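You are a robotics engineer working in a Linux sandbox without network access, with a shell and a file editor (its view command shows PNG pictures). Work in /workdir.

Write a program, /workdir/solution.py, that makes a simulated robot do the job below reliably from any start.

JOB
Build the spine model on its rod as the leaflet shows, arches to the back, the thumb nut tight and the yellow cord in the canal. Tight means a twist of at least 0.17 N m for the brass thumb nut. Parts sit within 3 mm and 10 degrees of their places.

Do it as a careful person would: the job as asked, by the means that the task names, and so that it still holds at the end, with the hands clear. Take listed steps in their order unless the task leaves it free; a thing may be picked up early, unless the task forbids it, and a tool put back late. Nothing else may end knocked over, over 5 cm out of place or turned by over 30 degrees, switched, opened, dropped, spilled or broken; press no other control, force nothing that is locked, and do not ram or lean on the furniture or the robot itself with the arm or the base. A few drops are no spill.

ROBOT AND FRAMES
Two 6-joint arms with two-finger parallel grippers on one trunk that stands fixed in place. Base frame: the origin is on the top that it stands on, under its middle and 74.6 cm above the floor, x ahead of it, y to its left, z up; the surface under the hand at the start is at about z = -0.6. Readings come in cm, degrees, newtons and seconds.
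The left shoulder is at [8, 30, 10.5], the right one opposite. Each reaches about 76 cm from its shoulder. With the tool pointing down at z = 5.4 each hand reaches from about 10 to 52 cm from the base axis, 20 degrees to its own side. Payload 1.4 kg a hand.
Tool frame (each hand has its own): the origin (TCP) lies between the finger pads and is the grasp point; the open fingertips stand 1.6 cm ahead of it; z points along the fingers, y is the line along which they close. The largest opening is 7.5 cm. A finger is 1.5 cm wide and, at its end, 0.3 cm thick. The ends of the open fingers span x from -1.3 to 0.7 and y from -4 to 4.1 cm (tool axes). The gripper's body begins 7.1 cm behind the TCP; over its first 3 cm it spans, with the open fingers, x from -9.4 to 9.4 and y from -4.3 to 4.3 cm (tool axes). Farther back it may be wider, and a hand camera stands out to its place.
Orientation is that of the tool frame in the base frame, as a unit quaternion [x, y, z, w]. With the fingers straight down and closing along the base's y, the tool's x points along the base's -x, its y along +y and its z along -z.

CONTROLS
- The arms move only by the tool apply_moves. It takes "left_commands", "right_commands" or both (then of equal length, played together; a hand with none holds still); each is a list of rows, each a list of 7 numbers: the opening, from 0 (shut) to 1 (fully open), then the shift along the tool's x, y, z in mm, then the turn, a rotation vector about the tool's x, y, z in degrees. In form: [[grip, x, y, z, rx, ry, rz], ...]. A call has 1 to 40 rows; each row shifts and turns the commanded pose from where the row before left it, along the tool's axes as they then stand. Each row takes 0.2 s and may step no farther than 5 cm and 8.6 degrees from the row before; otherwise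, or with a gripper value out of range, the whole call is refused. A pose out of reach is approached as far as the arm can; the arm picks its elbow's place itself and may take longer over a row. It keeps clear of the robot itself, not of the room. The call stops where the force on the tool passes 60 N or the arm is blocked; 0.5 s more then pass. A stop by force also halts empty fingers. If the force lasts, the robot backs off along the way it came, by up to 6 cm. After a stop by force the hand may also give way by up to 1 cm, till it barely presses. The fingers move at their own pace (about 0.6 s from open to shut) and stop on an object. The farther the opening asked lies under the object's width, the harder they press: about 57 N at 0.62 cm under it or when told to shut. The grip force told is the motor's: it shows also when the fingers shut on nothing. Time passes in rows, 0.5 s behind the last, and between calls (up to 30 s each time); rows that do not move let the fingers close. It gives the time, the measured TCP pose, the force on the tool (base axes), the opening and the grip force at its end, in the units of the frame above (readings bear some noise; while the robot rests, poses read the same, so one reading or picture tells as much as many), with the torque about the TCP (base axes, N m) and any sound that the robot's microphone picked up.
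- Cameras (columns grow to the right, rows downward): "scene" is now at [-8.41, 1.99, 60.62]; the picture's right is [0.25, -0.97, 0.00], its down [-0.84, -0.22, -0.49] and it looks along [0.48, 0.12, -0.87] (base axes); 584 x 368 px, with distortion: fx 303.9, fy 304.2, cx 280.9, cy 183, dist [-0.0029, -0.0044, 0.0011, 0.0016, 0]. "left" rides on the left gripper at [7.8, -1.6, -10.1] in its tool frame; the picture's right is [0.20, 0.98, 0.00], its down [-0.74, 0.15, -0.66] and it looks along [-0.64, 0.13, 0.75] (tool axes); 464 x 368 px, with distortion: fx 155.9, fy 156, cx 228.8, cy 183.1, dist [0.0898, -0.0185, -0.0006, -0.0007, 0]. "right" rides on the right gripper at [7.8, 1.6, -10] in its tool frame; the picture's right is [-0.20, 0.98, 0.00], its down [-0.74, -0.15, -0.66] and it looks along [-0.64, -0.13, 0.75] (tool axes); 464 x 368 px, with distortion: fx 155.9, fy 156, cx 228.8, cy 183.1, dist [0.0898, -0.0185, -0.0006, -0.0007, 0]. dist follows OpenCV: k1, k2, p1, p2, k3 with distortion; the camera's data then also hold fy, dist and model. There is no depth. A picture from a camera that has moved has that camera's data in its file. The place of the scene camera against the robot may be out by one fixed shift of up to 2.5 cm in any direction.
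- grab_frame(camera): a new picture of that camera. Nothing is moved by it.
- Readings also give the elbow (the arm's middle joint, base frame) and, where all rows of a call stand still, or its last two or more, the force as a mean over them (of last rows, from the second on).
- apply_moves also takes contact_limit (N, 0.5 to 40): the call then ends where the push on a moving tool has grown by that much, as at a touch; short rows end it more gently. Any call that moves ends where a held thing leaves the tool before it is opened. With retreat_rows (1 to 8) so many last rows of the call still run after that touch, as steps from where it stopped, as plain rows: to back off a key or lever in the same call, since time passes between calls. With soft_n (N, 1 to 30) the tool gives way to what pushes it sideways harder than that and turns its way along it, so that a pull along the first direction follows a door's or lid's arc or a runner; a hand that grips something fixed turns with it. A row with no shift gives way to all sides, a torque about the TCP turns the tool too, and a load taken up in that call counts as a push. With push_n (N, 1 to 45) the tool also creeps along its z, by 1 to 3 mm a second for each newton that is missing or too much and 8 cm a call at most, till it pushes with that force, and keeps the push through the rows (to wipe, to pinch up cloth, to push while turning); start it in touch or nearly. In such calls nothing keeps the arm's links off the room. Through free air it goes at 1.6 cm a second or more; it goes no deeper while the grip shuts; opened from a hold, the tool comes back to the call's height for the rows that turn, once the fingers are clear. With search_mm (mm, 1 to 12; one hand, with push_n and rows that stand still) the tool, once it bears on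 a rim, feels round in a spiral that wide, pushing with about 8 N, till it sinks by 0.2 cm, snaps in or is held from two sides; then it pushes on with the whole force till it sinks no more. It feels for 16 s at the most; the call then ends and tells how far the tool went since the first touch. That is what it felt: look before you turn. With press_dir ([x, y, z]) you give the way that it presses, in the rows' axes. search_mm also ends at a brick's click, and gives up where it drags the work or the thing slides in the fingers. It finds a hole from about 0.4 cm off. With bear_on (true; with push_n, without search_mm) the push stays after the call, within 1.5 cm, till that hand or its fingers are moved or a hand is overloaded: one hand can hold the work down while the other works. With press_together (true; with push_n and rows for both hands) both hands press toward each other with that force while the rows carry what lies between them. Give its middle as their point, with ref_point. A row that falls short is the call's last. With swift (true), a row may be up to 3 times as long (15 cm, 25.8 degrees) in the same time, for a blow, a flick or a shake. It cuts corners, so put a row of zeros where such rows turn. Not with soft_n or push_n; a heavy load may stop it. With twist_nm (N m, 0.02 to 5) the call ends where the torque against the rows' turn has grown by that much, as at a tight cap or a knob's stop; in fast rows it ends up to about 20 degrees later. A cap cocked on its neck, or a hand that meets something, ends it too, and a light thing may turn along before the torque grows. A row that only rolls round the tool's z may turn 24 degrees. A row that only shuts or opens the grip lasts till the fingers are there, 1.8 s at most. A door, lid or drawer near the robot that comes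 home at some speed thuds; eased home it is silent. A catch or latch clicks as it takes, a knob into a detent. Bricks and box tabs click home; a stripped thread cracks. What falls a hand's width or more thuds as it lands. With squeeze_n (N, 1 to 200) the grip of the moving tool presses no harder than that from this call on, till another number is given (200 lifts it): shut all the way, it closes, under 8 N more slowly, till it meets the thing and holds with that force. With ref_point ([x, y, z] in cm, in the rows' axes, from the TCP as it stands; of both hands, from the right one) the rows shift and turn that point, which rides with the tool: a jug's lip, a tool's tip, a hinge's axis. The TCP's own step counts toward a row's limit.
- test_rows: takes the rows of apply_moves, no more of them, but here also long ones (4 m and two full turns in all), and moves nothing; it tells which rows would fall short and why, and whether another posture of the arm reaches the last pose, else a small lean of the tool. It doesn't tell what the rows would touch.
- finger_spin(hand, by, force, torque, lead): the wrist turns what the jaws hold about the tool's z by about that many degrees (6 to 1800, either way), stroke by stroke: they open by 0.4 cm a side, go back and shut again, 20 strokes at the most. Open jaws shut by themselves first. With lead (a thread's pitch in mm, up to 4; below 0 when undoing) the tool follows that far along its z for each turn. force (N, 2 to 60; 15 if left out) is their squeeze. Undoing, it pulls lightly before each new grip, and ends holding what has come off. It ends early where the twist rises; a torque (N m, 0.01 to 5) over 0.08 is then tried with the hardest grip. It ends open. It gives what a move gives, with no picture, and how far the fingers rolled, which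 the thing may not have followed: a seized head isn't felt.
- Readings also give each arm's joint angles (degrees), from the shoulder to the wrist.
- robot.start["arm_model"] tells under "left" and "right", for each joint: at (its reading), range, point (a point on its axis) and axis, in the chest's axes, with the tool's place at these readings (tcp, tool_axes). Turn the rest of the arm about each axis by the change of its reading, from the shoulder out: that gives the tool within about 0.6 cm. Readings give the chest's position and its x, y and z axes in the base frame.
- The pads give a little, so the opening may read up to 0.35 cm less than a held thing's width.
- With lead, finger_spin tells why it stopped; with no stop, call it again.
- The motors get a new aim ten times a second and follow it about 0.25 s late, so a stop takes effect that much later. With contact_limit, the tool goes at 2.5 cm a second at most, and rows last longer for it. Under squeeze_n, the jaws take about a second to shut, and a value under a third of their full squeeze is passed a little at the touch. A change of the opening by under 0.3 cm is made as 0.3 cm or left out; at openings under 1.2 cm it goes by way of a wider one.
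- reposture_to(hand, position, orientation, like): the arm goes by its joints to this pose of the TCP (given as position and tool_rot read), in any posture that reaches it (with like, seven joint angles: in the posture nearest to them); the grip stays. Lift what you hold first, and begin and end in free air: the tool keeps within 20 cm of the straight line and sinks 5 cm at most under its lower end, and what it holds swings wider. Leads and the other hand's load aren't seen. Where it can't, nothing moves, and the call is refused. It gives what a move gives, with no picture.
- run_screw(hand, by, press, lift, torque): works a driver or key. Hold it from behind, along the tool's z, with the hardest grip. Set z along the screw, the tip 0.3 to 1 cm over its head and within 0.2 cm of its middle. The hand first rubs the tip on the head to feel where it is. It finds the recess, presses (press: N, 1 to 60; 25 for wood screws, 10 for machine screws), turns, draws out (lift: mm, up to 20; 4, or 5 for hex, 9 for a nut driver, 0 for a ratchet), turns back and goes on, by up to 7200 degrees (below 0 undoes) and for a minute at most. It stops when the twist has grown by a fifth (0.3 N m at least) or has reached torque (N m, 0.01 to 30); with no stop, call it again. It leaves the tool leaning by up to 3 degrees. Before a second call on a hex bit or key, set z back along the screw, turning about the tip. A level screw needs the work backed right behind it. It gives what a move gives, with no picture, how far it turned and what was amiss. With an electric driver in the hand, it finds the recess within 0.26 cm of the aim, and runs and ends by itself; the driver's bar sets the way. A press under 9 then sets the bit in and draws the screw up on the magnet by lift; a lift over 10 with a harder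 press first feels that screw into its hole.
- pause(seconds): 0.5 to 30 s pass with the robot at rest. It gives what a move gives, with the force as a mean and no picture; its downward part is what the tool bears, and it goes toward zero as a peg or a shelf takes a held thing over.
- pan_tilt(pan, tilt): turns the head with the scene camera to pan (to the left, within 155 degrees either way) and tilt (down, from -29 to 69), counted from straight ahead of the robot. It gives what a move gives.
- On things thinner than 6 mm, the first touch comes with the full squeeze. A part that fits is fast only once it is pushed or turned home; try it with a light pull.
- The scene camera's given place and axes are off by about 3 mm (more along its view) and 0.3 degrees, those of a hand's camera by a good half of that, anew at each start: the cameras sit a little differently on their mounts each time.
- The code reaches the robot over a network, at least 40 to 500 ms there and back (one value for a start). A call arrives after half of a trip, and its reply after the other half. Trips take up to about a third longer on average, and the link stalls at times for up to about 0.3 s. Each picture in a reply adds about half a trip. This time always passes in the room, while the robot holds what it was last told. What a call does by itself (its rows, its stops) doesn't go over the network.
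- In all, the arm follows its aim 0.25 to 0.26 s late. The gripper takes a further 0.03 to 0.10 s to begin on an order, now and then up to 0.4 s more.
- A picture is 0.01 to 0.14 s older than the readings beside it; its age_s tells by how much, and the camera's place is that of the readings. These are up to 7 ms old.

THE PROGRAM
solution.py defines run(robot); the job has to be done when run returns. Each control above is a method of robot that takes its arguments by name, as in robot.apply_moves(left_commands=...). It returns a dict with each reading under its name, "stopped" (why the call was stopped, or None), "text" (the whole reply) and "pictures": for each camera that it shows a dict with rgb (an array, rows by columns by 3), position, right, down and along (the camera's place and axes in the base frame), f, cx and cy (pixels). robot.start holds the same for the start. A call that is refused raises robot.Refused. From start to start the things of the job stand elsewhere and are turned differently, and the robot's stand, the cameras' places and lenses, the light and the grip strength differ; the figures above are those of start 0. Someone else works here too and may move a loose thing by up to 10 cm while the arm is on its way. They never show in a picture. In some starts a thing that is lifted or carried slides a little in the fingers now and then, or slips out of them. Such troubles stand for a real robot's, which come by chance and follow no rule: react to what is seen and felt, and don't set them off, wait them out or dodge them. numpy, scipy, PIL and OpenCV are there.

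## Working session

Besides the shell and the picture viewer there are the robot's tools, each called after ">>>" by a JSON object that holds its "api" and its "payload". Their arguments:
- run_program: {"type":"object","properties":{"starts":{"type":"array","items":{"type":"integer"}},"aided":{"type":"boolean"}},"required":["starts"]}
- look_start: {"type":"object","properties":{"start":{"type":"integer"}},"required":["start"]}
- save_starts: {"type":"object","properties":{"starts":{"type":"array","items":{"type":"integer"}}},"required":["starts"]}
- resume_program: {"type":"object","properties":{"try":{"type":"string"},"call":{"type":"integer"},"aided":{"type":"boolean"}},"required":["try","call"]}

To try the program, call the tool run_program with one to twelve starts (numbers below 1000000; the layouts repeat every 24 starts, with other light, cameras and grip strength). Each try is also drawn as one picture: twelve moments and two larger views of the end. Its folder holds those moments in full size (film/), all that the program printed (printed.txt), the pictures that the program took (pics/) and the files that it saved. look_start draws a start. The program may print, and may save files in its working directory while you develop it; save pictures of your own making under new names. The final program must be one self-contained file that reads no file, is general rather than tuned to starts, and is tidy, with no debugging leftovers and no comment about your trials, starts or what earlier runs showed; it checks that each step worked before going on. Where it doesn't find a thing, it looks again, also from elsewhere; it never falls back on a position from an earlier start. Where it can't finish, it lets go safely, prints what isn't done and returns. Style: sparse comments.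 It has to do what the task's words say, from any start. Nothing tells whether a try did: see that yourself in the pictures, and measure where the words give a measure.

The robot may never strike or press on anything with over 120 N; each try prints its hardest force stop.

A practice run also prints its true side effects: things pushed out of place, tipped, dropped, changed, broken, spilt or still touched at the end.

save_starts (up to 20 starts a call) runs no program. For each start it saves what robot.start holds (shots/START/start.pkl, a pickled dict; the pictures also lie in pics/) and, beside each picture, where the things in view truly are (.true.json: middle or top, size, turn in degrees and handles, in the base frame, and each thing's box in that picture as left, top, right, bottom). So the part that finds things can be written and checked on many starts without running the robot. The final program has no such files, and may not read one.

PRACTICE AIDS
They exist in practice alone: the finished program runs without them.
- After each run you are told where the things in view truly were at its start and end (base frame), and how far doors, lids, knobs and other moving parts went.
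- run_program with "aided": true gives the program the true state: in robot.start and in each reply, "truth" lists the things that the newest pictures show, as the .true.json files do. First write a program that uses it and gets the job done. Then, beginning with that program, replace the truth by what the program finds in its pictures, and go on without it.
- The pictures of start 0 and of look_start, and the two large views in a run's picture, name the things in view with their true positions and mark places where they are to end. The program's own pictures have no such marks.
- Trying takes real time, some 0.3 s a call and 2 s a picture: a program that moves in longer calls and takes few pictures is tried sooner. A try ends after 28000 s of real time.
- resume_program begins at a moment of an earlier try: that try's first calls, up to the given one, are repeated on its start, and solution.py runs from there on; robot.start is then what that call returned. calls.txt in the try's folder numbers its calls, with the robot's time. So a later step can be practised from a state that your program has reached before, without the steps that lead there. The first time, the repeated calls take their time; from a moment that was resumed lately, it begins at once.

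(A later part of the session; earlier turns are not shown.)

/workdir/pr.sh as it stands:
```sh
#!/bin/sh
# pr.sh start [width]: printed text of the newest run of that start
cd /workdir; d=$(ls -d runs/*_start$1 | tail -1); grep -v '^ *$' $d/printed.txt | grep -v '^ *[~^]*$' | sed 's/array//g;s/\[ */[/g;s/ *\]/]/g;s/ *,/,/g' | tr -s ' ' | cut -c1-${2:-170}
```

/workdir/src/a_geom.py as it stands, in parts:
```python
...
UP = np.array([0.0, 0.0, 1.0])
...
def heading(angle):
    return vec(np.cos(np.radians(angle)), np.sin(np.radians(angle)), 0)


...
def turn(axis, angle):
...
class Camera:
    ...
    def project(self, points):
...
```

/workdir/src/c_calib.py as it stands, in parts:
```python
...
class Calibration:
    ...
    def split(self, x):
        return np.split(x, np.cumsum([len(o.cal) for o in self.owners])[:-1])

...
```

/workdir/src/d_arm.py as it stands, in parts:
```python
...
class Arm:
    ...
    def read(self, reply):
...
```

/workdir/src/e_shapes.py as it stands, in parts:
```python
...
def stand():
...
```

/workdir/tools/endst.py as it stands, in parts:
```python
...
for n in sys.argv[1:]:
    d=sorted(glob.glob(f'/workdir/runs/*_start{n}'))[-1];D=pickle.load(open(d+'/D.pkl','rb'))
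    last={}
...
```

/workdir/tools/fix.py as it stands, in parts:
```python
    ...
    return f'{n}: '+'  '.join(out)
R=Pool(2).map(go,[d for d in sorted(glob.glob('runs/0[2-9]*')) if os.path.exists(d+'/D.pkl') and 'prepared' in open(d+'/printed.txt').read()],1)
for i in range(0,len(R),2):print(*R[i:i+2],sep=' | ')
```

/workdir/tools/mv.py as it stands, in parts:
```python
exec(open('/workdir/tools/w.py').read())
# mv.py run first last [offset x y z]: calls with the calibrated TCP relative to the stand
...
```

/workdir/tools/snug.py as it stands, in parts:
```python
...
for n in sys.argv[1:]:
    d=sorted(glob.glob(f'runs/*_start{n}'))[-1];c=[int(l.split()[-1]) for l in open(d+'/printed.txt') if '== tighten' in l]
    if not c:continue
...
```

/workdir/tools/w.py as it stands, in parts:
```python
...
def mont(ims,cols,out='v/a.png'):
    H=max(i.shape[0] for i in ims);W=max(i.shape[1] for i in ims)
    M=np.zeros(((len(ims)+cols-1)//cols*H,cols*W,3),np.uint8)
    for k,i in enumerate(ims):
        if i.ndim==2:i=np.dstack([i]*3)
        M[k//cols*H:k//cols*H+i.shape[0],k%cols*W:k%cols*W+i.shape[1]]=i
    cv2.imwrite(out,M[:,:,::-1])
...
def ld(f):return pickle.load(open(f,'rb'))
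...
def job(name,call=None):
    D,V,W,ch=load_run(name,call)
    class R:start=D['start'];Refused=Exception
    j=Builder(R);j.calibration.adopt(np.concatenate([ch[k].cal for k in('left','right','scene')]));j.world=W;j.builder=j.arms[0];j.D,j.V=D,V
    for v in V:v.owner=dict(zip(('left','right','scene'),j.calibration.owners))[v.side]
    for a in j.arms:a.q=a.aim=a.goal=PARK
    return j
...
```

>>> {"api": "run_program", "payload": {"starts": [105,111,113,115,117,119], "aided": true}}

```text
start 105: the program ran to its end; ended at 1558 s after 838 calls; force stops 0; side effects: none; picture: runs/041_start105/film.png
truly, at the start (base frame, cm): spinal disc middle [16.4, 3.7, -0.5], turned 99.0 degrees; red tipped vertebra middle [39.9, 31.4, 0.4], turned 15.0 degrees; spinal disc middle [45.0, -17.9, -0.5], turned -59.0 degrees; orange tipped vertebra middle [22.7, 35.3, 0.4], turned 99.0 degrees; spinal disc middle [16.2, -15.4, -0.5], turned -91.0 degrees; yellow tipped vertebra middle [31.1, 55.7, 0.3], turned 48.0 degrees; spinal disc middle [41.8, -7.6, -0.5], turned 101.0 degrees; green tipped vertebra middle [49.0, 0.5, 0.3], turned 165.0 degrees; spinal disc middle [25.4, -1.4, -0.5], turned -161.0 degrees; blue tipped vertebra middle [45.2, 46.0, 0.3], turned -27.0 degrees; spinal disc middle [34.4, -3.3, -0.5], turned 2.0 degrees; purple tipped vertebra middle [20.3, 17.0, 0.2], turned -146.0 degrees; black collar middle [18.1, -3.9, -0.5], turned -132.0 degrees; spinal cord model middle [38.3, -29.1, -0.1], turned 174.0 degrees; brass thumb nut middle [28.8, -10.1, -0.2], turned -81.0 degrees; cord holder middle [43.8, -30.9, 3.0], turned -85.0 degrees
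truly, at the end (base frame, cm): spinal disc middle [35.5, 10.3, 18.1], turned 75.0 degrees; red tipped vertebra middle [38.1, 9.8, 6.7], turned -103.0 degrees; spinal disc middle [35.5, 10.4, 14.9], turned 75.0 degrees; orange tipped vertebra middle [38.1, 9.8, 10.0], turned -102.0 degrees; spinal disc middle [35.5, 10.4, 21.2], turned -105.0 degrees; yellow tipped vertebra middle [38.2, 9.7, 13.3], turned -105.0 degrees; spinal disc middle [35.5, 10.4, 8.4], turned -104.0 degrees; green tipped vertebra middle [38.2, 9.6, 16.5], turned -105.0 degrees; spinal disc middle [35.5, 10.4, 11.6], turned -104.0 degrees; blue tipped vertebra middle [38.2, 9.6, 19.6], turned -106.0 degrees; purple tipped vertebra middle [38.2, 9.6, 22.7], turned -106.0 degrees; black collar middle [35.5, 10.5, 24.2], turned -84.0 degrees; spinal cord model middle [38.1, 9.9, 21.0], turned 87.0 degrees; brass thumb nut middle [35.5, 10.4, 25.4], turned 72.0 degrees

start 111: the program ran to its end; ended at 1292 s after 756 calls; force stops 0; side effects: none; picture: runs/041_start111/film.png
truly, at the start (base frame, cm): spinal disc middle [53.7, -31.6, -0.4], turned 20.0 degrees; red tipped vertebra middle [39.8, 16.0, 0.4], turned -76.0 degrees; spinal disc middle [36.8, -55.5, -0.4], turned 14.0 degrees; orange tipped vertebra middle [20.0, -3.8, 0.4], turned -41.0 degrees; spinal disc middle [25.7, -30.1, -0.4], turned -159.0 degrees; yellow tipped vertebra middle [19.7, 33.7, 0.4], turned 55.0 degrees; spinal disc middle [55.1, -14.3, -0.4], turned -39.0 degrees; green tipped vertebra middle [41.4, 4.1, 0.4], turned 86.0 degrees; spinal disc middle [24.1, -58.0, -0.4], turned 2.0 degrees; blue tipped vertebra middle [36.7, 31.0, 0.4], turned -69.0 degrees; spinal disc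 middle [49.0, -23.8, -0.4], turned 29.0 degrees; purple tipped vertebra middle [25.6, 14.2, 0.3], turned 160.0 degrees; black collar middle [38.9, -32.0, -0.4], turned 72.0 degrees; spinal cord model middle [59.6, -50.0, 0.0], turned -169.0 degrees; brass thumb nut middle [28.7, -47.4, -0.1], turned 85.0 degrees; leaflet middle [59.7, 15.7, 12.4], turned -81.0 degrees
truly, at the end (base frame, cm): spinal disc middle [36.6, -12.4, 11.7], turned 98.0 degrees; red tipped vertebra middle [39.2, -12.0, 6.8], turned -83.0 degrees; spinal disc middle [36.6, -12.4, 18.1], turned 97.0 degrees; orange tipped vertebra middle [39.3, -12.0, 10.1], turned -82.0 degrees; spinal disc middle [36.6, -12.4, 14.9], turned -83.0 degrees; yellow tipped vertebra middle [39.3, -12.0, 13.4], turned -82.0 degrees; spinal disc middle [36.6, -12.4, 5.2], turned -82.0 degrees; green tipped vertebra middle [39.3, -12.0, 16.6], turned -82.0 degrees; spinal disc middle [36.5, -12.4, 21.3], turned 96.0 degrees; blue tipped vertebra middle [39.3, -12.1, 19.7], turned -83.0 degrees; spinal disc middle [36.6, -12.4, 8.4], turned 98.0 degrees; purple tipped vertebra middle [39.3, -12.0, 22.8], turned -82.0 degrees; black collar middle [36.5, -12.5, 24.3], turned 76.0 degrees; spinal cord model middle [39.4, -12.3, 21.1], turned 68.0 degrees; brass thumb nut middle [36.5, -12.4, 25.5], turned -116.0 degrees

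start 113: the program ran to its end; ended at 1556 s after 925 calls; force stops 0; side effects: none; picture: runs/041_start113/film.png
truly, at the start (base frame, cm): spinal disc middle [35.8, -1.7, 0.0], turned -106.0 degrees; red tipped vertebra middle [43.1, 50.8, 0.8], turned 84.0 degrees; spinal disc middle [24.9, -34.8, 0.0], turned 37.0 degrees; orange tipped vertebra middle [23.3, 27.9, 0.8], turned -21.0 degrees; spinal disc middle [50.8, 2.3, 0.0], turned -147.0 degrees; yellow tipped vertebra middle [31.1, 63.6, 0.8], turned -9.0 degrees; spinal disc middle [31.7, -16.5, 0.0], turned -102.0 degrees; green tipped vertebra middle [19.6, 16.6, 0.8], turned 88.0 degrees; spinal disc middle [56.2, -4.6, 0.0], turned 160.0 degrees; blue tipped vertebra middle [45.1, 62.8, 0.8], turned 94.0 degrees; spinal disc middle [20.8, -18.9, 0.0], turned -44.0 degrees; purple tipped vertebra middle [32.7, 40.3, 0.7], turned -17.0 degrees; black collar middle [7.1, -6.2, 0.0], turned 131.0 degrees; spinal cord model middle [43.5, -31.0, 0.4], turned 83.0 degrees; brass thumb nut middle [26.6, -28.7, 0.3], turned 20.0 degrees; cord holder middle [41.6, -24.3, 3.5], turned -96.0 degrees
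truly, at the end (base frame, cm): spinal disc middle [36.5, 15.5, 5.5], turned -96.0 degrees; red tipped vertebra middle [39.2, 15.3, 7.2], turned -96.0 degrees; spinal disc middle [36.5, 15.6, 21.7], turned -99.0 degrees; orange tipped vertebra middle [39.2, 15.2, 10.5], turned -98.0 degrees; spinal disc middle [36.5, 15.5, 15.3], turned -98.0 degrees; yellow tipped vertebra middle [39.2, 15.2, 13.7], turned -98.0 degrees; spinal disc middle [36.5, 15.5, 12.1], turned -98.0 degrees; green tipped vertebra middle [39.3, 15.1, 16.9], turned -100.0 degrees; spinal disc middle [36.5, 15.5, 8.8], turned -98.0 degrees; blue tipped vertebra middle [39.3, 15.2, 20.1], turned -99.0 degrees; spinal disc middle [36.5, 15.6, 18.5], turned 82.0 degrees; purple tipped vertebra middle [39.3, 15.2, 23.2], turned -99.0 degrees; black collar middle [36.4, 15.6, 24.7], turned -77.0 degrees; spinal cord model middle [39.2, 15.4, 21.5], turned 94.0 degrees; brass thumb nut middle [36.5, 15.6, 25.8], turned -78.0 degrees

start 115: the program ran to its end; ended at 1805 s after 893 calls; force stops 0; side effects: none; picture: runs/041_start115/film.png
truly, at the start (base frame, cm): spinal disc middle [37.0, -10.4, 0.3], turned -87.0 degrees; red tipped vertebra middle [18.4, 20.2, 1.1], turned 136.0 degrees; spinal disc middle [17.6, -16.7, 0.3], turned 173.0 degrees; orange tipped vertebra middle [21.4, 54.7, 1.1], turned 43.0 degrees; spinal disc middle [27.6, -16.0, 0.3], turned -34.0 degrees; yellow tipped vertebra middle [34.4, 47.8, 1.1], turned 74.0 degrees; spinal disc middle [52.3, 8.1, 0.3], turned -63.0 degrees; green tipped vertebra middle [41.2, 35.5, 1.1], turned 89.0 degrees; spinal disc middle [30.6, -27.0, 0.3], turned -111.0 degrees; blue tipped vertebra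 middle [39.9, 63.8, 1.1], turned 89.0 degrees; spinal disc middle [53.6, -5.3, 0.3], turned -166.0 degrees; purple tipped vertebra middle [19.9, 33.4, 1.0], turned -57.0 degrees; black collar middle [45.4, -14.1, 0.3], turned 144.0 degrees; spinal cord model middle [24.4, -16.2, 0.7], turned 17.0 degrees; brass thumb nut middle [43.7, -2.8, 0.6], turned -167.0 degrees; cord holder middle [40.6, -25.7, 3.8], turned -96.0 degrees
truly, at the end (base frame, cm): spinal disc middle [35.4, 14.0, 12.4], turned 82.0 degrees; red tipped vertebra middle [38.1, 13.7, 7.5], turned -98.0 degrees; spinal disc middle [35.4, 14.1, 18.8], turned -98.0 degrees; orange tipped vertebra middle [38.2, 13.7, 10.8], turned -98.0 degrees; spinal disc middle [35.4, 14.1, 15.6], turned 82.0 degrees; yellow tipped vertebra middle [38.1, 13.7, 14.0], turned -97.0 degrees; green tipped vertebra middle [38.2, 13.7, 17.3], turned -98.0 degrees; spinal disc middle [35.4, 14.1, 22.0], turned 82.0 degrees; blue tipped vertebra middle [38.2, 13.6, 20.4], turned -100.0 degrees; spinal disc middle [35.4, 14.1, 9.1], turned -98.0 degrees; purple tipped vertebra middle [38.2, 13.7, 23.5], turned -99.0 degrees; black collar middle [35.4, 14.1, 25.0], turned -169.0 degrees; spinal cord model middle [38.3, 13.9, 21.9], turned 97.0 degrees; brass thumb nut middle [35.4, 14.1, 26.2], turned 16.0 degrees

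start 117: the program ran to its end; ended at 1245 s after 690 calls; force stops 0; side effects: none; picture: runs/041_start117/film.png
truly, at the start (base frame, cm): spinal disc middle [36.8, -6.6, 0.0], turned -92.0 degrees; red tipped vertebra middle [42.1, 54.2, 0.8], turned -47.0 degrees; spinal disc middle [14.6, -8.4, 0.0], turned 141.0 degrees; orange tipped vertebra middle [28.6, 36.1, 0.8], turned 0.0 degrees; spinal disc middle [30.5, -20.2, 0.0], turned 0.0 degrees; yellow tipped vertebra middle [24.6, 64.0, 0.8], turned -27.0 degrees; spinal disc middle [26.1, 6.2, 0.0], turned 134.0 degrees; green tipped vertebra middle [41.7, 37.9, 0.8], turned -48.0 degrees; spinal disc middle [9.0, 5.5, 0.0], turned -123.0 degrees; blue tipped vertebra middle [37.6, 71.3, 0.8], turned -5.0 degrees; spinal disc middle [21.1, -24.8, 0.0], turned -178.0 degrees; purple tipped vertebra middle [21.6, 50.4, 0.7], turned 82.0 degrees; black collar middle [23.3, 19.0, 0.0], turned 93.0 degrees; spinal cord model middle [52.7, -3.6, 0.4], turned -121.0 degrees; brass thumb nut middle [44.9, 5.7, 0.3], turned 122.0 degrees; spine stand middle [35.4, 20.1, 13.2], turned -90.0 degrees
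truly, at the end (base frame, cm): spinal disc middle [34.2, 20.1, 8.9], turned -89.0 degrees; red tipped vertebra middle [36.9, 20.1, 7.2], turned -90.0 degrees; spinal disc middle [34.2, 20.1, 15.4], turned -90.0 degrees; orange tipped vertebra middle [36.9, 20.1, 10.5], turned -90.0 degrees; spinal disc middle [34.2, 20.1, 18.6], turned 90.0 degrees; yellow tipped vertebra middle [36.9, 20.1, 13.8], turned -89.0 degrees; green tipped vertebra middle [37.0, 20.0, 17.0], turned -91.0 degrees; spinal disc middle [34.2, 20.1, 12.2], turned -90.0 degrees; blue tipped vertebra middle [37.0, 20.1, 20.2], turned -90.0 degrees; spinal disc middle [34.2, 20.1, 21.7], turned -88.0 degrees; purple tipped vertebra middle [37.0, 20.2, 23.3], turned -89.0 degrees; black collar middle [34.1, 20.1, 24.8], turned 159.0 degrees; spinal cord model middle [36.8, 20.4, 21.6], turned 98.0 degrees; brass thumb nut middle [34.2, 20.1, 25.9], turned 125.0 degrees

start 119: the program ran to its end; ended at 1508 s after 805 calls; force stops 0; side effects: none; picture: runs/041_start119/film.png
truly, at the start (base frame, cm): spinal disc middle [34.2, -3.8, -0.1], turned 39.0 degrees; red tipped vertebra middle [43.8, 39.5, 0.8], turned -32.0 degrees; spinal disc middle [51.9, -7.6, -0.1], turned -19.0 degrees; orange tipped vertebra middle [20.8, 59.8, 0.8], turned 64.0 degrees; spinal disc middle [23.3, -15.1, -0.1], turned 144.0 degrees; yellow tipped vertebra middle [32.9, 54.7, 0.8], turned -85.0 degrees; spinal disc middle [38.7, -11.1, -0.1], turned -6.0 degrees; green tipped vertebra middle [19.2, 18.8, 0.7], turned 49.0 degrees; spinal disc middle [42.1, -5.1, -0.1], turned 12.0 degrees; blue tipped vertebra middle [48.9, 54.0, 0.7], turned 90.0 degrees; spinal disc middle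 [51.2, 12.3, -0.1], turned 127.0 degrees; black collar middle [42.6, -16.9, 0.0], turned 159.0 degrees; spinal cord model middle [30.7, -15.5, 0.4], turned -56.0 degrees; brass thumb nut middle [27.4, -1.2, 0.2], turned 42.0 degrees; cord holder middle [38.5, -25.4, 3.4], turned -97.0 degrees; spine stand middle [35.3, 14.3, 13.2], turned -97.0 degrees
truly, at the end (base frame, cm): spinal disc middle [33.9, 14.5, 12.1], turned 86.0 degrees; red tipped vertebra middle [36.5, 14.3, 7.2], turned -95.0 degrees; spinal disc middle [33.9, 14.6, 15.4], turned 85.0 degrees; orange tipped vertebra middle [36.6, 14.3, 10.5], turned -95.0 degrees; spinal disc middle [33.8, 14.6, 21.7], turned -95.0 degrees; yellow tipped vertebra middle [36.6, 14.2, 13.8], turned -97.0 degrees; spinal disc middle [33.9, 14.5, 18.5], turned 85.0 degrees; green tipped vertebra middle [36.7, 14.3, 17.0], turned -95.0 degrees; blue tipped vertebra middle [36.6, 14.4, 20.1], turned -95.0 degrees; purple tipped vertebra middle [36.7, 14.4, 23.2], turned -93.0 degrees; black collar middle [33.9, 14.6, 24.7], turned -157.0 degrees; spinal cord model middle [36.6, 14.1, 21.5], turned 128.0 degrees; brass thumb nut middle [33.9, 14.5, 25.9], turned 71.0 degrees
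```

```bash
cd /workdir; python3 tools/sum.py 105 111 113 115 117 119 | grep -v '^ *$' | sed -E 's/\|[a-z]{3} (put )*p1 //g'; for n in 105 111 113 115 117 119; do echo == $n; ./pr.sh $n | grep CORD | cut -d' ' -f3- | tr '\n' ';'; echo; done
```

```text
105 |gre put 
   635 !! 309 None ["left hand out of reach, approached as far as the arm can: row 2 (row 2: the arm would meet the robot's body; short by 0.5 cm and 0.0
   Trouble: the left arm stopped: fell short
   |dis put p2 |dis put p3 |col p2 |tig snug0.14 snug0.27 snug0.74 |lay put p2 gauge2.41 |cen cord(-0.13,0.26,-0.05)4 
   The model is built.
   end@1558
111 |nut p5 |tig snug0.19 snug0.18 snug0.44 |lay put p2 gauge2.7 |cen cord(0.11,-0.31,-0.05)3 
   The model is built.
   end@1292
113 |dis put LOOK27@170 p1 |red put 
   248 !! 118 stopped in row 4 (left hand): the held thing left the tool; the commanded pose is now the measured one ['stopped in row 4 (left hand): the 
   Trouble: the left arm stopped: stopped in row 4 (left hand): the held thing left the tool; the commanded pose is now the measured 
   |red EXPL['vertebra']@251 p1 |blu put put p3 |dis put p3 |pur LOOK90@818 put p1 |nut put p2 |tig snug0.15 snug0.21 snug0.26 snug0.71 |lay put p3 gauge2.28 |cen cord(-0.08,0.18,-0.05)3 
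   The model is built.
   end@1556
115 |dis put LOOK26@209 p1 |dis TRACKblu0.22 put p1 |ora TRACKblu0.22 put p1 |dis LOOK62@638 put p1 |nut p2 |tig snug0.13 snug0.19 snug0.24 snug0.62 |lay put p2 gauge2.4 |cen cord(0.12,0.21,0.05)1 
   The model is built.
   end@1804
117 |red LOOK29@214 put p1 |col p2 |nut p2 |tig snug0.39 |lay put p4 gauge2.23 |cen cord(-0.15,0.20,-0.05)2 
   The model is built.
   end@1245
119 |dis EXPL['vertebra','disc']@125 put p1 |dis put p2 |col p2 |tig snug0.37 snug0.38 |lay put p3 gauge2.57 |cen cord(-0.03,-0.30,-0.05)6 
   The model is built.
   end@1508
== 105
dropped [2.74 0.12 -4.4] 4 82.0 2.0;pinched [2.62 0.2 -4.3] 0 85.0 1.13;A [2.65 0.1 -4.4] 4 84.0 3.43;A+20 [2.65 0.1 -4.4] 4 84.0 3.43;pinched [2.65 0.1 -4.3] 2 85.0 1.08;lifted [2.65 0.1 -3.6] 2 85.0 1.08;set [2.65 0.1 -4.3] 2 85.0 1.08;B [2.65 0.1 -4.4] 4 87.0 3.38;
== 111
dropped [2.91 -0.16 -4.4] 3 73.0 1.98;pinched [3.03 -0.07 -4.4] 3 71.0 1.08;A [3.01 -0.17 -4.4] 3 71.0 3.38;A+20 [3.01 -0.17 -4.4] 3 71.0 3.38;pinched [3.03 -0.07 -4.3] 3 69.0 1.08;lifted [2.9 -0.26 -3.7] 3 69.0 1.08;set [2.99 -0.27 -4.3] 3 68.0 1.08;B [2.88 -0.35 -4.4] 3 68.0 3.38;
== 113
dropped [2.9 0.15 -4.3] 4 92.0 2.0;pinched [2.69 0.23 -4.3] 1 93.0 1.07;A [2.69 0.23 -4.3] 1 93.0 3.38;A+20 [2.69 0.23 -4.3] 1 93.0 3.38;pinched [2.7 0.13 -4.3] 2 94.0 1.07;lifted [2.69 0.23 -3.5] 2 94.0 1.07;set [2.7 0.13 -4.3] 1 94.0 1.07;B [2.7 0.13 -4.3] 3 94.0 3.38;
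== 115
dropped [2.91 0.1 -4.4] 4 93.0 1.96;pinched [2.93 -0.09 -4.3] 3 93.0 1.08;A [2.83 -0.11 -4.4] 2 93.0 3.38;A+20 [2.83 -0.11 -4.4] 2 93.0 3.38;pinched [2.92 0. -4.2] 2 96.0 1.06;lifted [2.81 0.09 -3.6] 2 96.0 1.06;set [2.92 0. -4.3] 2 97.0 1.06;B [2.91 0.1 -4.3] 1 97.0 3.36;
== 117
dropped [2.8 0.3 -4.3] 4 100.0 2.01;pinched [2.6 0.3 -4.3] 2 98.0 1.12;A [2.6 0.3 -4.3] 2 98.0 3.43;A+20 [2.6 0.3 -4.3] 2 98.0 3.43;pinched [2.6 0.2 -4.3] 1 98.0 1.05;lifted [2.6 0.2 -3.8] 1 98.0 1.05;set [2.6 0.2 -4.3] 1 98.0 1.05;B [2.6 0.3 -4.3] 2 98.0 3.37;
== 119
dropped [2.73 -0.12 -4.4] 6 129.0 1.98;pinched [2.73 -0.12 -4.4] 6 129.0 1.12;A [2.73 -0.12 -4.4] 6 129.0 3.42;A+20 [2.73 -0.12 -4.4] 6 129.0 3.42;pinched [2.63 -0.13 -4.4] 4 128.0 1.08;lifted [2.63 -0.13 -3.9] 4 128.0 1.08;set [2.73 -0.12 -4.4] 4 128.0 1.08;B [2.73 -0.12 -4.4] 6 128.0 3.38;
```

```bash
cd /workdir && sed -n 1,200p src/a_geom.py | sed -n '/^class Chain/,$p'; ./pr.sh 117 | grep -E ' (seat|rod|prepared|stand) ' | cut -c1-90 | tail -8
```

```text
class Chain:
    """Kinematics of one arm, as read from the motors and as calibrated by its camera."""

    # base turn, base shift, joint offsets, sag, play of the first joint, camera turn, camera shift
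    SPREAD = np.array([1, 1.5, 1, 1, .7, .7, 1, 1, 2.5, 2, 2, .1, .15, .3, .5, .1,
                       .2, .2, .2, .15, .15, .15])

    def __init__(self, start, side):
        model = start["arm_model"][side]
        points = np.array(model["point"])[JOINTS] + start["chest position"]
        axes = np.array(model["axis"])[JOINTS]
        at = np.array(model["at"])[JOINTS]
        self.low, self.high = np.array(model["range"])[JOINTS].T
        self.mirror = -np.sign(axes[0, 2])
        self.base = vec(*points[0, :2], points[1, 2])
        fore = points[3] - points[2]
        self.crank = at[1] + at[2] - np.degrees(np.arccos(unit(fore)[2]))
        self.links = norm(np.array([points[1] - self.base, points[2] - points[1], fore,
                                    np.cross(points[4] - points[3], axes[4])]))
        self.hand = np.zeros(3)
        wrist, rot = self.nominal(at)
        self.hand = rot.T @ (np.add(model["tcp"], start["chest position"]) - wrist)
        self.cal = np.zeros(len(self.SPREAD))

    def skeleton(self, q):
        """Shoulder, elbow and both wrist points, and the tool's axes."""
        yaw = -self.mirror * q[..., 0]
        pitch = np.cumsum(q[..., 1:4], -1) - [0, self.crank, 0]
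        out = heading(yaw)[..., None, :]
        a = np.radians(np.concatenate([np.full_like(q[..., :1], 90), pitch], -1))[..., None]
        points = self.base + np.cumsum(self.links[:, None] * (np.sin(a) * out + np.cos(a) * UP), -2)
        rot = (turn(2, yaw) @ turn(1, pitch[..., 2]) @ turn(0, self.mirror * (90 - q[..., 4]))
               @ turn(2, -self.mirror * q[..., 5]))
        return points, rot

    def nominal(self, q):
        points, rot = self.skeleton(q)
        return points[..., 3, :] + apply(rot, self.hand), rot

    def nominal_joints(self, p, rot):
        wrist = p - apply(rot, self.hand) - self.base
        yaw = bearing(wrist)
        local = turn(2, -yaw) @ rot
        pitch = np.degrees(np.arctan2(local[..., 0, 2], local[..., 2, 2])) % 360
        local = turn(1, -pitch) @ local
        swing = np.degrees(np.arctan2(-local[..., 1, 2], local[..., 2, 2]))
        roll = np.degrees(np.arctan2(-local[..., 0, 1], local[..., 0, 0]))
        offset, upper, fore, drop = self.links
        r = norm(wrist[..., :2]) - offset - drop * np.sin(np.radians(pitch))
        z = wrist[..., 2] - drop * np.cos(np.radians(pitch))
        bend = np.arccos(np.clip((r * r + z * z - upper ** 2 - fore ** 2) / (2 * upper * fore), -1, 1))
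        q2 = np.degrees(np.arctan2(r, z) - np.arctan2(fore * np.sin(bend), upper + fore * np.cos(bend)))
        q3 = np.degrees(bend) + self.crank
        m = self.mirror
        return np.stack([-m * yaw, q2, q3, pitch - q2 - q3, 90 - m * swing, -m * roll], -1)

    def joint_error(self, q, cal):
        points, rot = self.skeleton(q)
        yaw = -self.mirror * q[..., 0]
        reach = np.sum((points - self.base) * heading(yaw)[..., None, :], -1)
        levers = np.diff(reach, axis=-1) * [0.33, 0.22, 0.13]
        levers[..., 2] += 0.9 * np.sum(rot[..., 2] * heading(yaw), -1)
        error = np.zeros(q.shape)
        error[..., 1:] = cal[6:11]
        error[..., 1:4] += cal[11:14] * (np.cumsum(levers[..., ::-1], -1)[..., ::-1] - [6, 5, 0])
        error[..., 4] += cal[14] * self.mirror * np.sum(rot[..., 2] * heading(yaw + 90), -1)
        return error

    def pose(self, q, play=0.0, cal=None):
        cal = self.cal if cal is None else cal
        true = q + self.joint_error(q, cal)
        true[..., 0] += cal[15] * play
        p, rot = self.nominal(true)
        lean = from_rotvec(cal[:3])
        return apply(lean, p - self.base) + self.base + cal[3:6], lean @ rot

    def joints(self, p, rot):
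        lean = from_rotvec(-self.cal[:3])
        true = self.nominal_joints(apply(lean, p - self.base - self.cal[3:6]) + self.base, lean @ rot)
        return true - self.joint_error(true - self.joint_error(true, self.cal), self.cal)

    def room(self, q):
        """Degrees left to the nearest joint limit, the stretched elbow or the wrist over the base."""
        limits = np.minimum(q - self.low, self.high - q).min(-1)
        wrist = np.sum((self.skeleton(q)[0][..., 3, :] - self.base) * heading(-self.mirror * q[..., 0]), -1)
        return np.min([limits, (q[..., 2] - self.crank - 12) / 2, 3 * (wrist - 4), 72 - abs(q[..., 4] - 90)], 0)

    def raised(self, q, heights):
        """Postures straight above q or, at the edge of the reach, lifted by the shoulder alone."""
        p, rot = self.pose(q)
        if self.room(self.joints(p + 5 * UP, rot)) > 2:
            return self.joints(p + np.outer(heights, UP), rot)
        return q - np.outer(np.degrees(heights) / norm(p - self.base), np.eye(6)[1])


class Camera:
    """A pinhole camera with lens distortion at a pose."""

    def __init__(self, picture):
        self.rgb = picture["rgb"]
        self.matrix = np.array([[picture["f"], 0, picture["cx"]],
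                                [0, picture.get("fy", picture["f"]), picture["cy"]], [0, 0, 1.0]])
        self.dist = np.array(picture.get("dist", np.zeros(5)), float)
        self.p = np.array(picture["position"], float)
        self.rot = Rotation.from_matrix(np.array([picture[k] for k in ("right", "down", "along")]).T).as_matrix()

    def project(self, points):
        local = (points - self.p) @ self.rot
        depth = np.maximum(local[..., 2], 0.1)
        x, y = local[..., 0] / depth, local[..., 1] / depth
        far = np.maximum(np.hypot(x, y) / 2, 1)
        x, y = x / far, y / far
        k1, k2, p1, p2 = self.dist[:4]
        r = x * x + y * y
        gain = 1 + k1 * r + k2 * r * r
        xy = np.stack([x * gain + 2 * p1 * x * y + p2 * (r + 2 * x * x),
                       y * gain + 2 * p2 * x * y + p1 * (r + 2 * y * y)], -1)
        return xy * np.minimum(far, 5)[..., None] * np.diag(self.matrix)[:2] + self.matrix[:2, 2]

    def rays(self, pixels):
        """Unit rays in the camera's own axes."""
        xy = cv2.undistortPointsIter(np.array(pixels, float).reshape(-1, 1, 2), self.matrix, self.dist,
                                     None, None, (cv2.TERM_CRITERIA_COUNT, 20, 0))[:, 0]
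        return unit(vec(*xy.T, 1))

    def on_plane(self, pixels, z):
        rays = self.rays(pixels) @ self.rot.T
        return self.p + rays * ((z - self.p[2]) / np.minimum(rays[:, 2:], -1e-3))
557 seat [0.16 -0.07 16.27] 16.25 [1.5, -0.2, 2.0]
585 seat [-0.13 -0.01 18.72] 18.65 [0.0, 1.4, -0.4]
621 seat [0.17 0.06 19.54] 19.43 [1.9, -0.5, 1.3]
651 seat [-0.03 0.04 21.81] 21.78 [1.7, -0.4, 2.7]
706 seat [0.06 0.07 22.63] 22.56 [1.9, -0.6, 1.7]
741 seat [-0.14 -0.02 24.7] 24.76 [2.0, -0.4, 1.7]
779 seat [-0.15 0.04 26.29] 25.66 [0.4, -1.2, 2.7]
1108 rod [34.4 20.2 0.] [0. 0.16 0.]
```

```bash
cd /workdir && cat tools/w.py; sed -n '/^def rod_place/,$p' src/f_vision.py
```

```text
import sys,pickle,json,glob,os,time
for _f in sorted(glob.glob('/workdir/src/[a-w]_*.py')):exec(compile(open(_f).read(),_f,'exec'))
np.set_printoptions(suppress=True,precision=2,linewidth=170)
def mont(ims,cols,out='v/a.png'):
    H=max(i.shape[0] for i in ims);W=max(i.shape[1] for i in ims)
    M=np.zeros(((len(ims)+cols-1)//cols*H,cols*W,3),np.uint8)
    for k,i in enumerate(ims):
        if i.ndim==2:i=np.dstack([i]*3)
        M[k//cols*H:k//cols*H+i.shape[0],k%cols*W:k%cols*W+i.shape[1]]=i
    cv2.imwrite(out,M[:,:,::-1])
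def warp(cam,P,img=None):
    uv=cam.project(P).astype(np.float32);return cv2.remap(cam.rgb if img is None else img,uv[...,0],uv[...,1],cv2.INTER_CUBIC)
def ld(f):return pickle.load(open(f,'rb'))
def thing(t):
    n=t['name'];k=next((k for k in ('holder','stand','leaflet','disc','collar','nut','cord',*TIPS) if k in n.split()),None);c=vec(*t['centre'][:2],0);y=t['yaw']+90
    if k is None or k=='stand' and 'spine' not in n:return None
    if k in TIPS:c=c-heading(y)*(t['size'][1]-VERTEBRAE[k][1])/2
    if k=='stand':c=c-heading(y)*1.25
    if k=='cord':c=c-heading(y)*2.4
    return Thing(k,c,y)
def draw(v,things,s=2,col=(255,0,255),im=None):
    im=cv2.resize(v.rgb,None,fx=s,fy=s,interpolation=cv2.INTER_CUBIC) if im is None else im
    for t in things:
        for pts,l in t.shape.solids:
            uv=(v.project(pts@turn(2,t.yaw).T+t.p)+.5)*s-.5;cv2.polylines(im,[cv2.convexHull((uv*16).astype(np.int32))],True,col,1,cv2.LINE_AA,4)
    return im
def crop(v,t,size=300,others=()):
    uv=v.project(t.shape.points@turn(2,t.yaw).T+t.p);c=(uv.min(0)+uv.max(0))/2;s=min(size/(np.ptp(uv,axis=0).max()*1.15+6),8)
    im=cv2.getRectSubPix(draw(v,[t,*others],s),(size,size),tuple(map(float,(c+.5)*s)));cv2.putText(im,'%s %.2f'%(t.kind,t.score),(2,12),0,.45,(255,255,0));return im
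def load_run(name,call=None):
    d=sorted(glob.glob(f'/workdir/runs/*{name}'))[-1];D=ld(d+'/D.pkl')
    ch={s:Chain(D['start'],s) for s in('left','right')};ch['scene']=Head()
    Ss=sorted(glob.glob(d+'/S*.pkl'),key=lambda f:int(os.path.basename(f)[1:-4]));S=ld(d+f'/S{call}.pkl' if call else Ss[0]) if Ss else None
    if S:
        for k,c in zip(('left','right','scene'),S['cals']):ch[k].cal=c
    V=[]
    for p in D['pics']:
        v=View(dict(p['pic'],rgb=cv2.imdecode(p['pic']['rgb'],1)),ch[p['side']],p['q'],p['play'],p['opening']);v.t=p['t'];v.side=p['side']
        balls=np.vstack([np.c_[Body(ch[s],7.5).centres(q),Body(ch[s],7.5).radii] for s,q in zip(('left','right'),p['qs']) if s!=p['side']])
        v.robot=frame_blocks(ch['left'],12.0),balls*[1,1,1,1.25];V.append(v)
    W=World.__new__(World)
    if S:
        W.middle,W.yaw,W.refuted,W.things=S['middle'],S['yaw'],[],[]
        for t in S['things']:x=Thing.__new__(Thing);x.__dict__.update(t);W.things.append(x)
    return D,V,W,ch
def job(name,call=None):
    D,V,W,ch=load_run(name,call)
    class R:start=D['start'];Refused=Exception
    j=Builder(R);j.calibration.adopt(np.concatenate([ch[k].cal for k in('left','right','scene')]));j.world=W;j.builder=j.arms[0];j.D,j.V=D,V
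    for v in V:v.owner=dict(zip(('left','right','scene'),j.calibration.owners))[v.side]
    for a in j.arms:a.q=a.aim=a.goal=PARK
    return j
def scatter(P,title,w=380,h=280):
    im=np.full((h,w,3),255,np.uint8);xy=np.array([p[:2] for p in P],float);lo,hi=xy.min(0),xy.max(0)
    f=lambda x,y:(int(35+(x-lo[0])/(hi[0]-lo[0])*(w-45)),int(h-20-(y-lo[1])/(hi[1]-lo[1])*(h-40)))
    for a in(0,1):
        st=10**np.floor(np.log10((hi[a]-lo[a])/1.6))
        for t in np.arange(np.ceil(lo[a]/st),hi[a]/st)*st:
            p,q=(f(t,lo[1]),f(t,hi[1])) if a==0 else (f(lo[0],t),f(hi[0],t));cv2.line(im,p,q,(225,225,225));cv2.putText(im,f'{t:.2g}',(p[0]-10,h-5) if a==0 else (0,p[1]+4),0,.35,(0,0,0))
    for p in P:cv2.circle(im,f(*p[:2]),2 if len(p)<4 or p[3] else 3,p[2],-1 if len(p)<4 or p[3] else 1)
    cv2.putText(im,title,(40,12),0,.45,(0,0,0));return im
def rod_place(views, guess, yaw, low, high, radius=None):
    """The place near the guess where both edges of the bar, or of a round piece, show most sharply in all views."""
    steps, heights = np.arange(-0.9, 0.91, 0.02), np.linspace(low, high, 60)
    shifts = vec(steps, steps[:, None], 0)
    across = np.arange(-2.2, 2.21, 0.02)
    votes = 0
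    for view in views:
        side = heading(bearing(guess - view.p) + 90)
        pixels = view.project(guess + across[:, None] * side + heights[:, None, None] * UP).astype(np.float32)
        strip = cv2.remap(view.rgb.astype(np.float32), pixels, None, cv2.INTER_CUBIC)
        rows = cv2.remap(gripper_free(view), pixels, None, cv2.INTER_NEAREST)[:, 40:-40].all(1)
        edges = np.sqrt(norm(ndimage.gaussian_filter1d(strip, 2, axis=1, order=1)))[rows].sum(0) / (rows.sum() + 10)
        half = radius or abs(side @ turn(2, yaw)) @ [0.275, 0.425, 0]
        votes = votes + np.sqrt(np.interp(shifts @ side - half, across, edges) * np.interp(shifts @ side + half, across, edges))
    return guess + shifts.reshape(-1, 3)[(cv2.GaussianBlur(votes, (0, 0), 1.5) / (2 + norm(shifts) ** 2)).argmax()]


def finger_middle(views):
    """Where the middle between the open fingers lies along the tool's y, as the hand's camera sees it."""
    poses = [(v, *v.owner.pose(v.q, v.play)) for v in views]
    image = np.mean([v.rgb for v in views], (0, 3), np.float32)
    edge, shifts = np.linspace([(-0.6, 0, 1.3)], [(-2.0, 0, -0.2)], 20), np.arange(-0.6, 0.61, 0.02)
    found = []
    for side in (-1, 1):
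        points = edge + vec(0, side * Arm.SPAN / 2 + shifts, 0)
        pixels = np.mean([v.project(p + points @ rot.T) for v, p, rot in poses], 0)
        strip = cv2.remap(image, pixels.astype(np.float32), None, cv2.INTER_CUBIC).mean(0)
        found.append(shifts[np.argmin(side * ndimage.gaussian_filter1d(strip, 2, order=1))])
    return np.clip(np.mean(found), -0.25, 0.25)
```

```bash
cd /workdir && cat > tools/cordlat.py <<'E'
exec(open('/workdir/tools/w.py').read())
import re
for n in sys.argv[1:]:
    d=sorted(glob.glob(f'/workdir/runs/*_start{n}'))[-1];D=ld(d+'/D.pkl');txt=open(d+'/printed.txt').read()
    def arr(s):return [np.array(x.split(),float) for x in re.findall(r'\[([-\d. ]+)\]',s)]
    L=txt.split('\n');prep=[l for l in L if ' prepared ' in l][0];yaw=float(prep.split(']')[1].split()[0])
    rods=[arr(l)[1] for l in L if ' rod [' in l];seats=np.array([arr(l)[0] for l in L if ' seat [' in l])
    t0=[float(l.split()[0]) for l in L if '== tighten' in l][0];t1=[float(l.split()[0]) for l in L if '== lay_cord' in l][0]
    t2=([float(l.split()[0]) for l in L if 'CORD dropped' in l] or [1e9])[0]+1
    def state(a,b):
        out={}
        for t,T in D['truth']:
            if a<=t<=b:
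                for x in T:
                    if x['centre'][2]>4:out[x['name'],round(x['centre'][2]/1.5) if 'disc' in x['name'] else 0]=x
        return out
    A,B=state(t0-200,t0+1),state(t1,t2)
    mv=np.mean([np.subtract(B[k]['centre'],A[k]['centre']) for k in A if k in B and any(s in k[0] for s in('disc','collar','nut'))],0)
    g=lambda S,s:next((v for k,v in S.items() if s in k[0]),None)
    sy=[(g(S,'stand')['yaw']+45)%90-45 if g(S,'stand') else np.nan for S in(A,B)]
    R=turn(2,sy[1]);c=g(B,'cord model');rod=np.mean([v['centre'] for k,v in B.items() if any(s in k[0] for s in('disc','collar','nut'))],0)
    print(n,prep.split()[2][0],'yaw est %.1f true'%yaw,sy,'rodshift',(rods[-1]@R)[:2],'true',(mv@R)[:2],'seat',seats[-2:,1],'%.2f'%seats[-6:,1].mean(),'cord',((c['centre']-rod)@R)[:2],c['tilt'])
E
python3 tools/cordlat.py 96 98 104 138 127 108 109 110 76 82 68 70 105 111 113 115 117 119
```

```text
96 l yaw est -11.4 true [-12.0, -12.0] rodshift [-0.12  0.1 ] true [-0.06 -0.01] seat [0.03 0.02] 0.05 cord [2.86 0.01] 2
98 r yaw est 3.2 true [3.0, 3.0] rodshift [-0.04  0.02] true [-0.02  0.01] seat [ 0.09 -0.08] -0.03 cord [ 2.91 -0.07] 3
104 l yaw est -12.4 true [-12.0, -13.0] rodshift [-0.06  0.07] true [-0.03  0.03] seat [0.08 0.05] 0.09 cord [2.76 0.27] 4
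138 r yaw est -4.1 true [-4.0, -4.0] rodshift [-0.05  0.1 ] true [-0.    0.02] seat [-0.05  0.12] 0.07 cord [2.93 0.02] 3
127 r yaw est 6.1 true [6.0, 6.0] rodshift [0.   0.04] true [0.02 0.04] seat [0.01 0.06] 0.05 cord [ 2.76 -0.29] 6
108 l yaw est 4.0 true [4.0, 4.0] rodshift [-0.01  0.12] true [-0.05  0.04] seat [ 0.05 -0.  ] -0.02 cord [ 2.83 -0.24] 6
109 l yaw est -8.6 true [-9.0, -9.0] rodshift [-0.03  0.06] true [-0.06 -0.01] seat [ 0.08 -0.02] 0.05 cord [2.58 0.31] 3
110 r yaw est 6.9 true [7.0, 8.0] rodshift [-0.2   0.01] true [-0.2  -0.05] seat [ 0.07 -0.01] 0.02 cord [ 2.72 -0.24] 4
76 l yaw est -0.0 true [0.0, 0.0] rodshift [0.84 0.14] true [-0.03  0.01] seat [ 0.04 -0.05] 0.01 cord [2.8  0.19] 2
82 l yaw est -8.6 true [-9.0, -9.0] rodshift [ 0.12 -0.1 ] true [-0.01  0.01] seat [0.04 0.03] 0.02 cord [2.81 0.18] 3
68 r yaw est 10.1 true [10.0, 10.0] rodshift [-0.03 -0.06] true [0. 0.] seat [-0.   -0.03] -0.00 cord [ 2.81 -0.19] 6
70 l yaw est -14.3 true [-15.0, -15.0] rodshift [0.01 0.21] true [-0.02  0.01] seat [0.15 0.19] 0.11 cord [2.81 0.29] 4
105 l yaw est -12.1 true [-12.0, -13.0] rodshift [-0.04  0.09] true [-0.01  0.01] seat [-0.03 -0.  ] 0.01 cord [2.74 0.12] 4
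111 r yaw est 9.2 true [9.0, 9.0] rodshift [-0.02 -0.1 ] true [-0.01 -0.01] seat [ 0.06 -0.02] -0.05 cord [ 2.85 -0.14] 3
113 l yaw est -6.4 true [-6.0, -7.0] rodshift [-0.01  0.08] true [-0.05  0.02] seat [-0.03 -0.03] -0.01 cord [2.91 0.21] 4
115 l yaw est -6.4 true [-6.0, -6.0] rodshift [0. 0.] true [-0.04  0.01] seat [ 0.02 -0.06] -0.01 cord [2.9  0.12] 4
117 l yaw est 0.3 true [0.0, 0.0] rodshift [0.   0.16] true [-0.05  0.01] seat [-0.02  0.04] 0.03 cord [2.81 0.3 ] 4
119 l yaw est -7.2 true [-7.0, -6.0] rodshift [-0.1   0.17] true [-0.21  0.07] seat [ 0.08 -0.02] 0.01 cord [ 2.75 -0.18] 6
```

```bash
cd /workdir && cat > /tmp/t.py <<'E'
exec(open('/workdir/tools/w.py').read())
ims=[]
for n in (105,111,115,117):
    d=sorted(glob.glob(f'runs/*_start{n}'))[-1];c=max(int(os.path.basename(f)[1:-4]) for f in glob.glob(d+'/S*.pkl'))
    j=job(f'_start{n}',c);k=j.stand.p+2.8*heading(j.stand.yaw)+26.6*UP
    for v in (j.V[-16],j.V[-2],j.V[-1]):
        uv=v.project(k);r=20 if v.side=='scene' else 60
        im=cv2.resize(cv2.getRectSubPix(v.rgb,(2*r,2*r),tuple(map(float,uv))),(280,280),interpolation=cv2.INTER_CUBIC);cv2.circle(im,(140,140),2,(255,0,255));ims.append(im)
mont(ims,6)
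E
python3 /tmp/t.py
```

```text
(no output)
```

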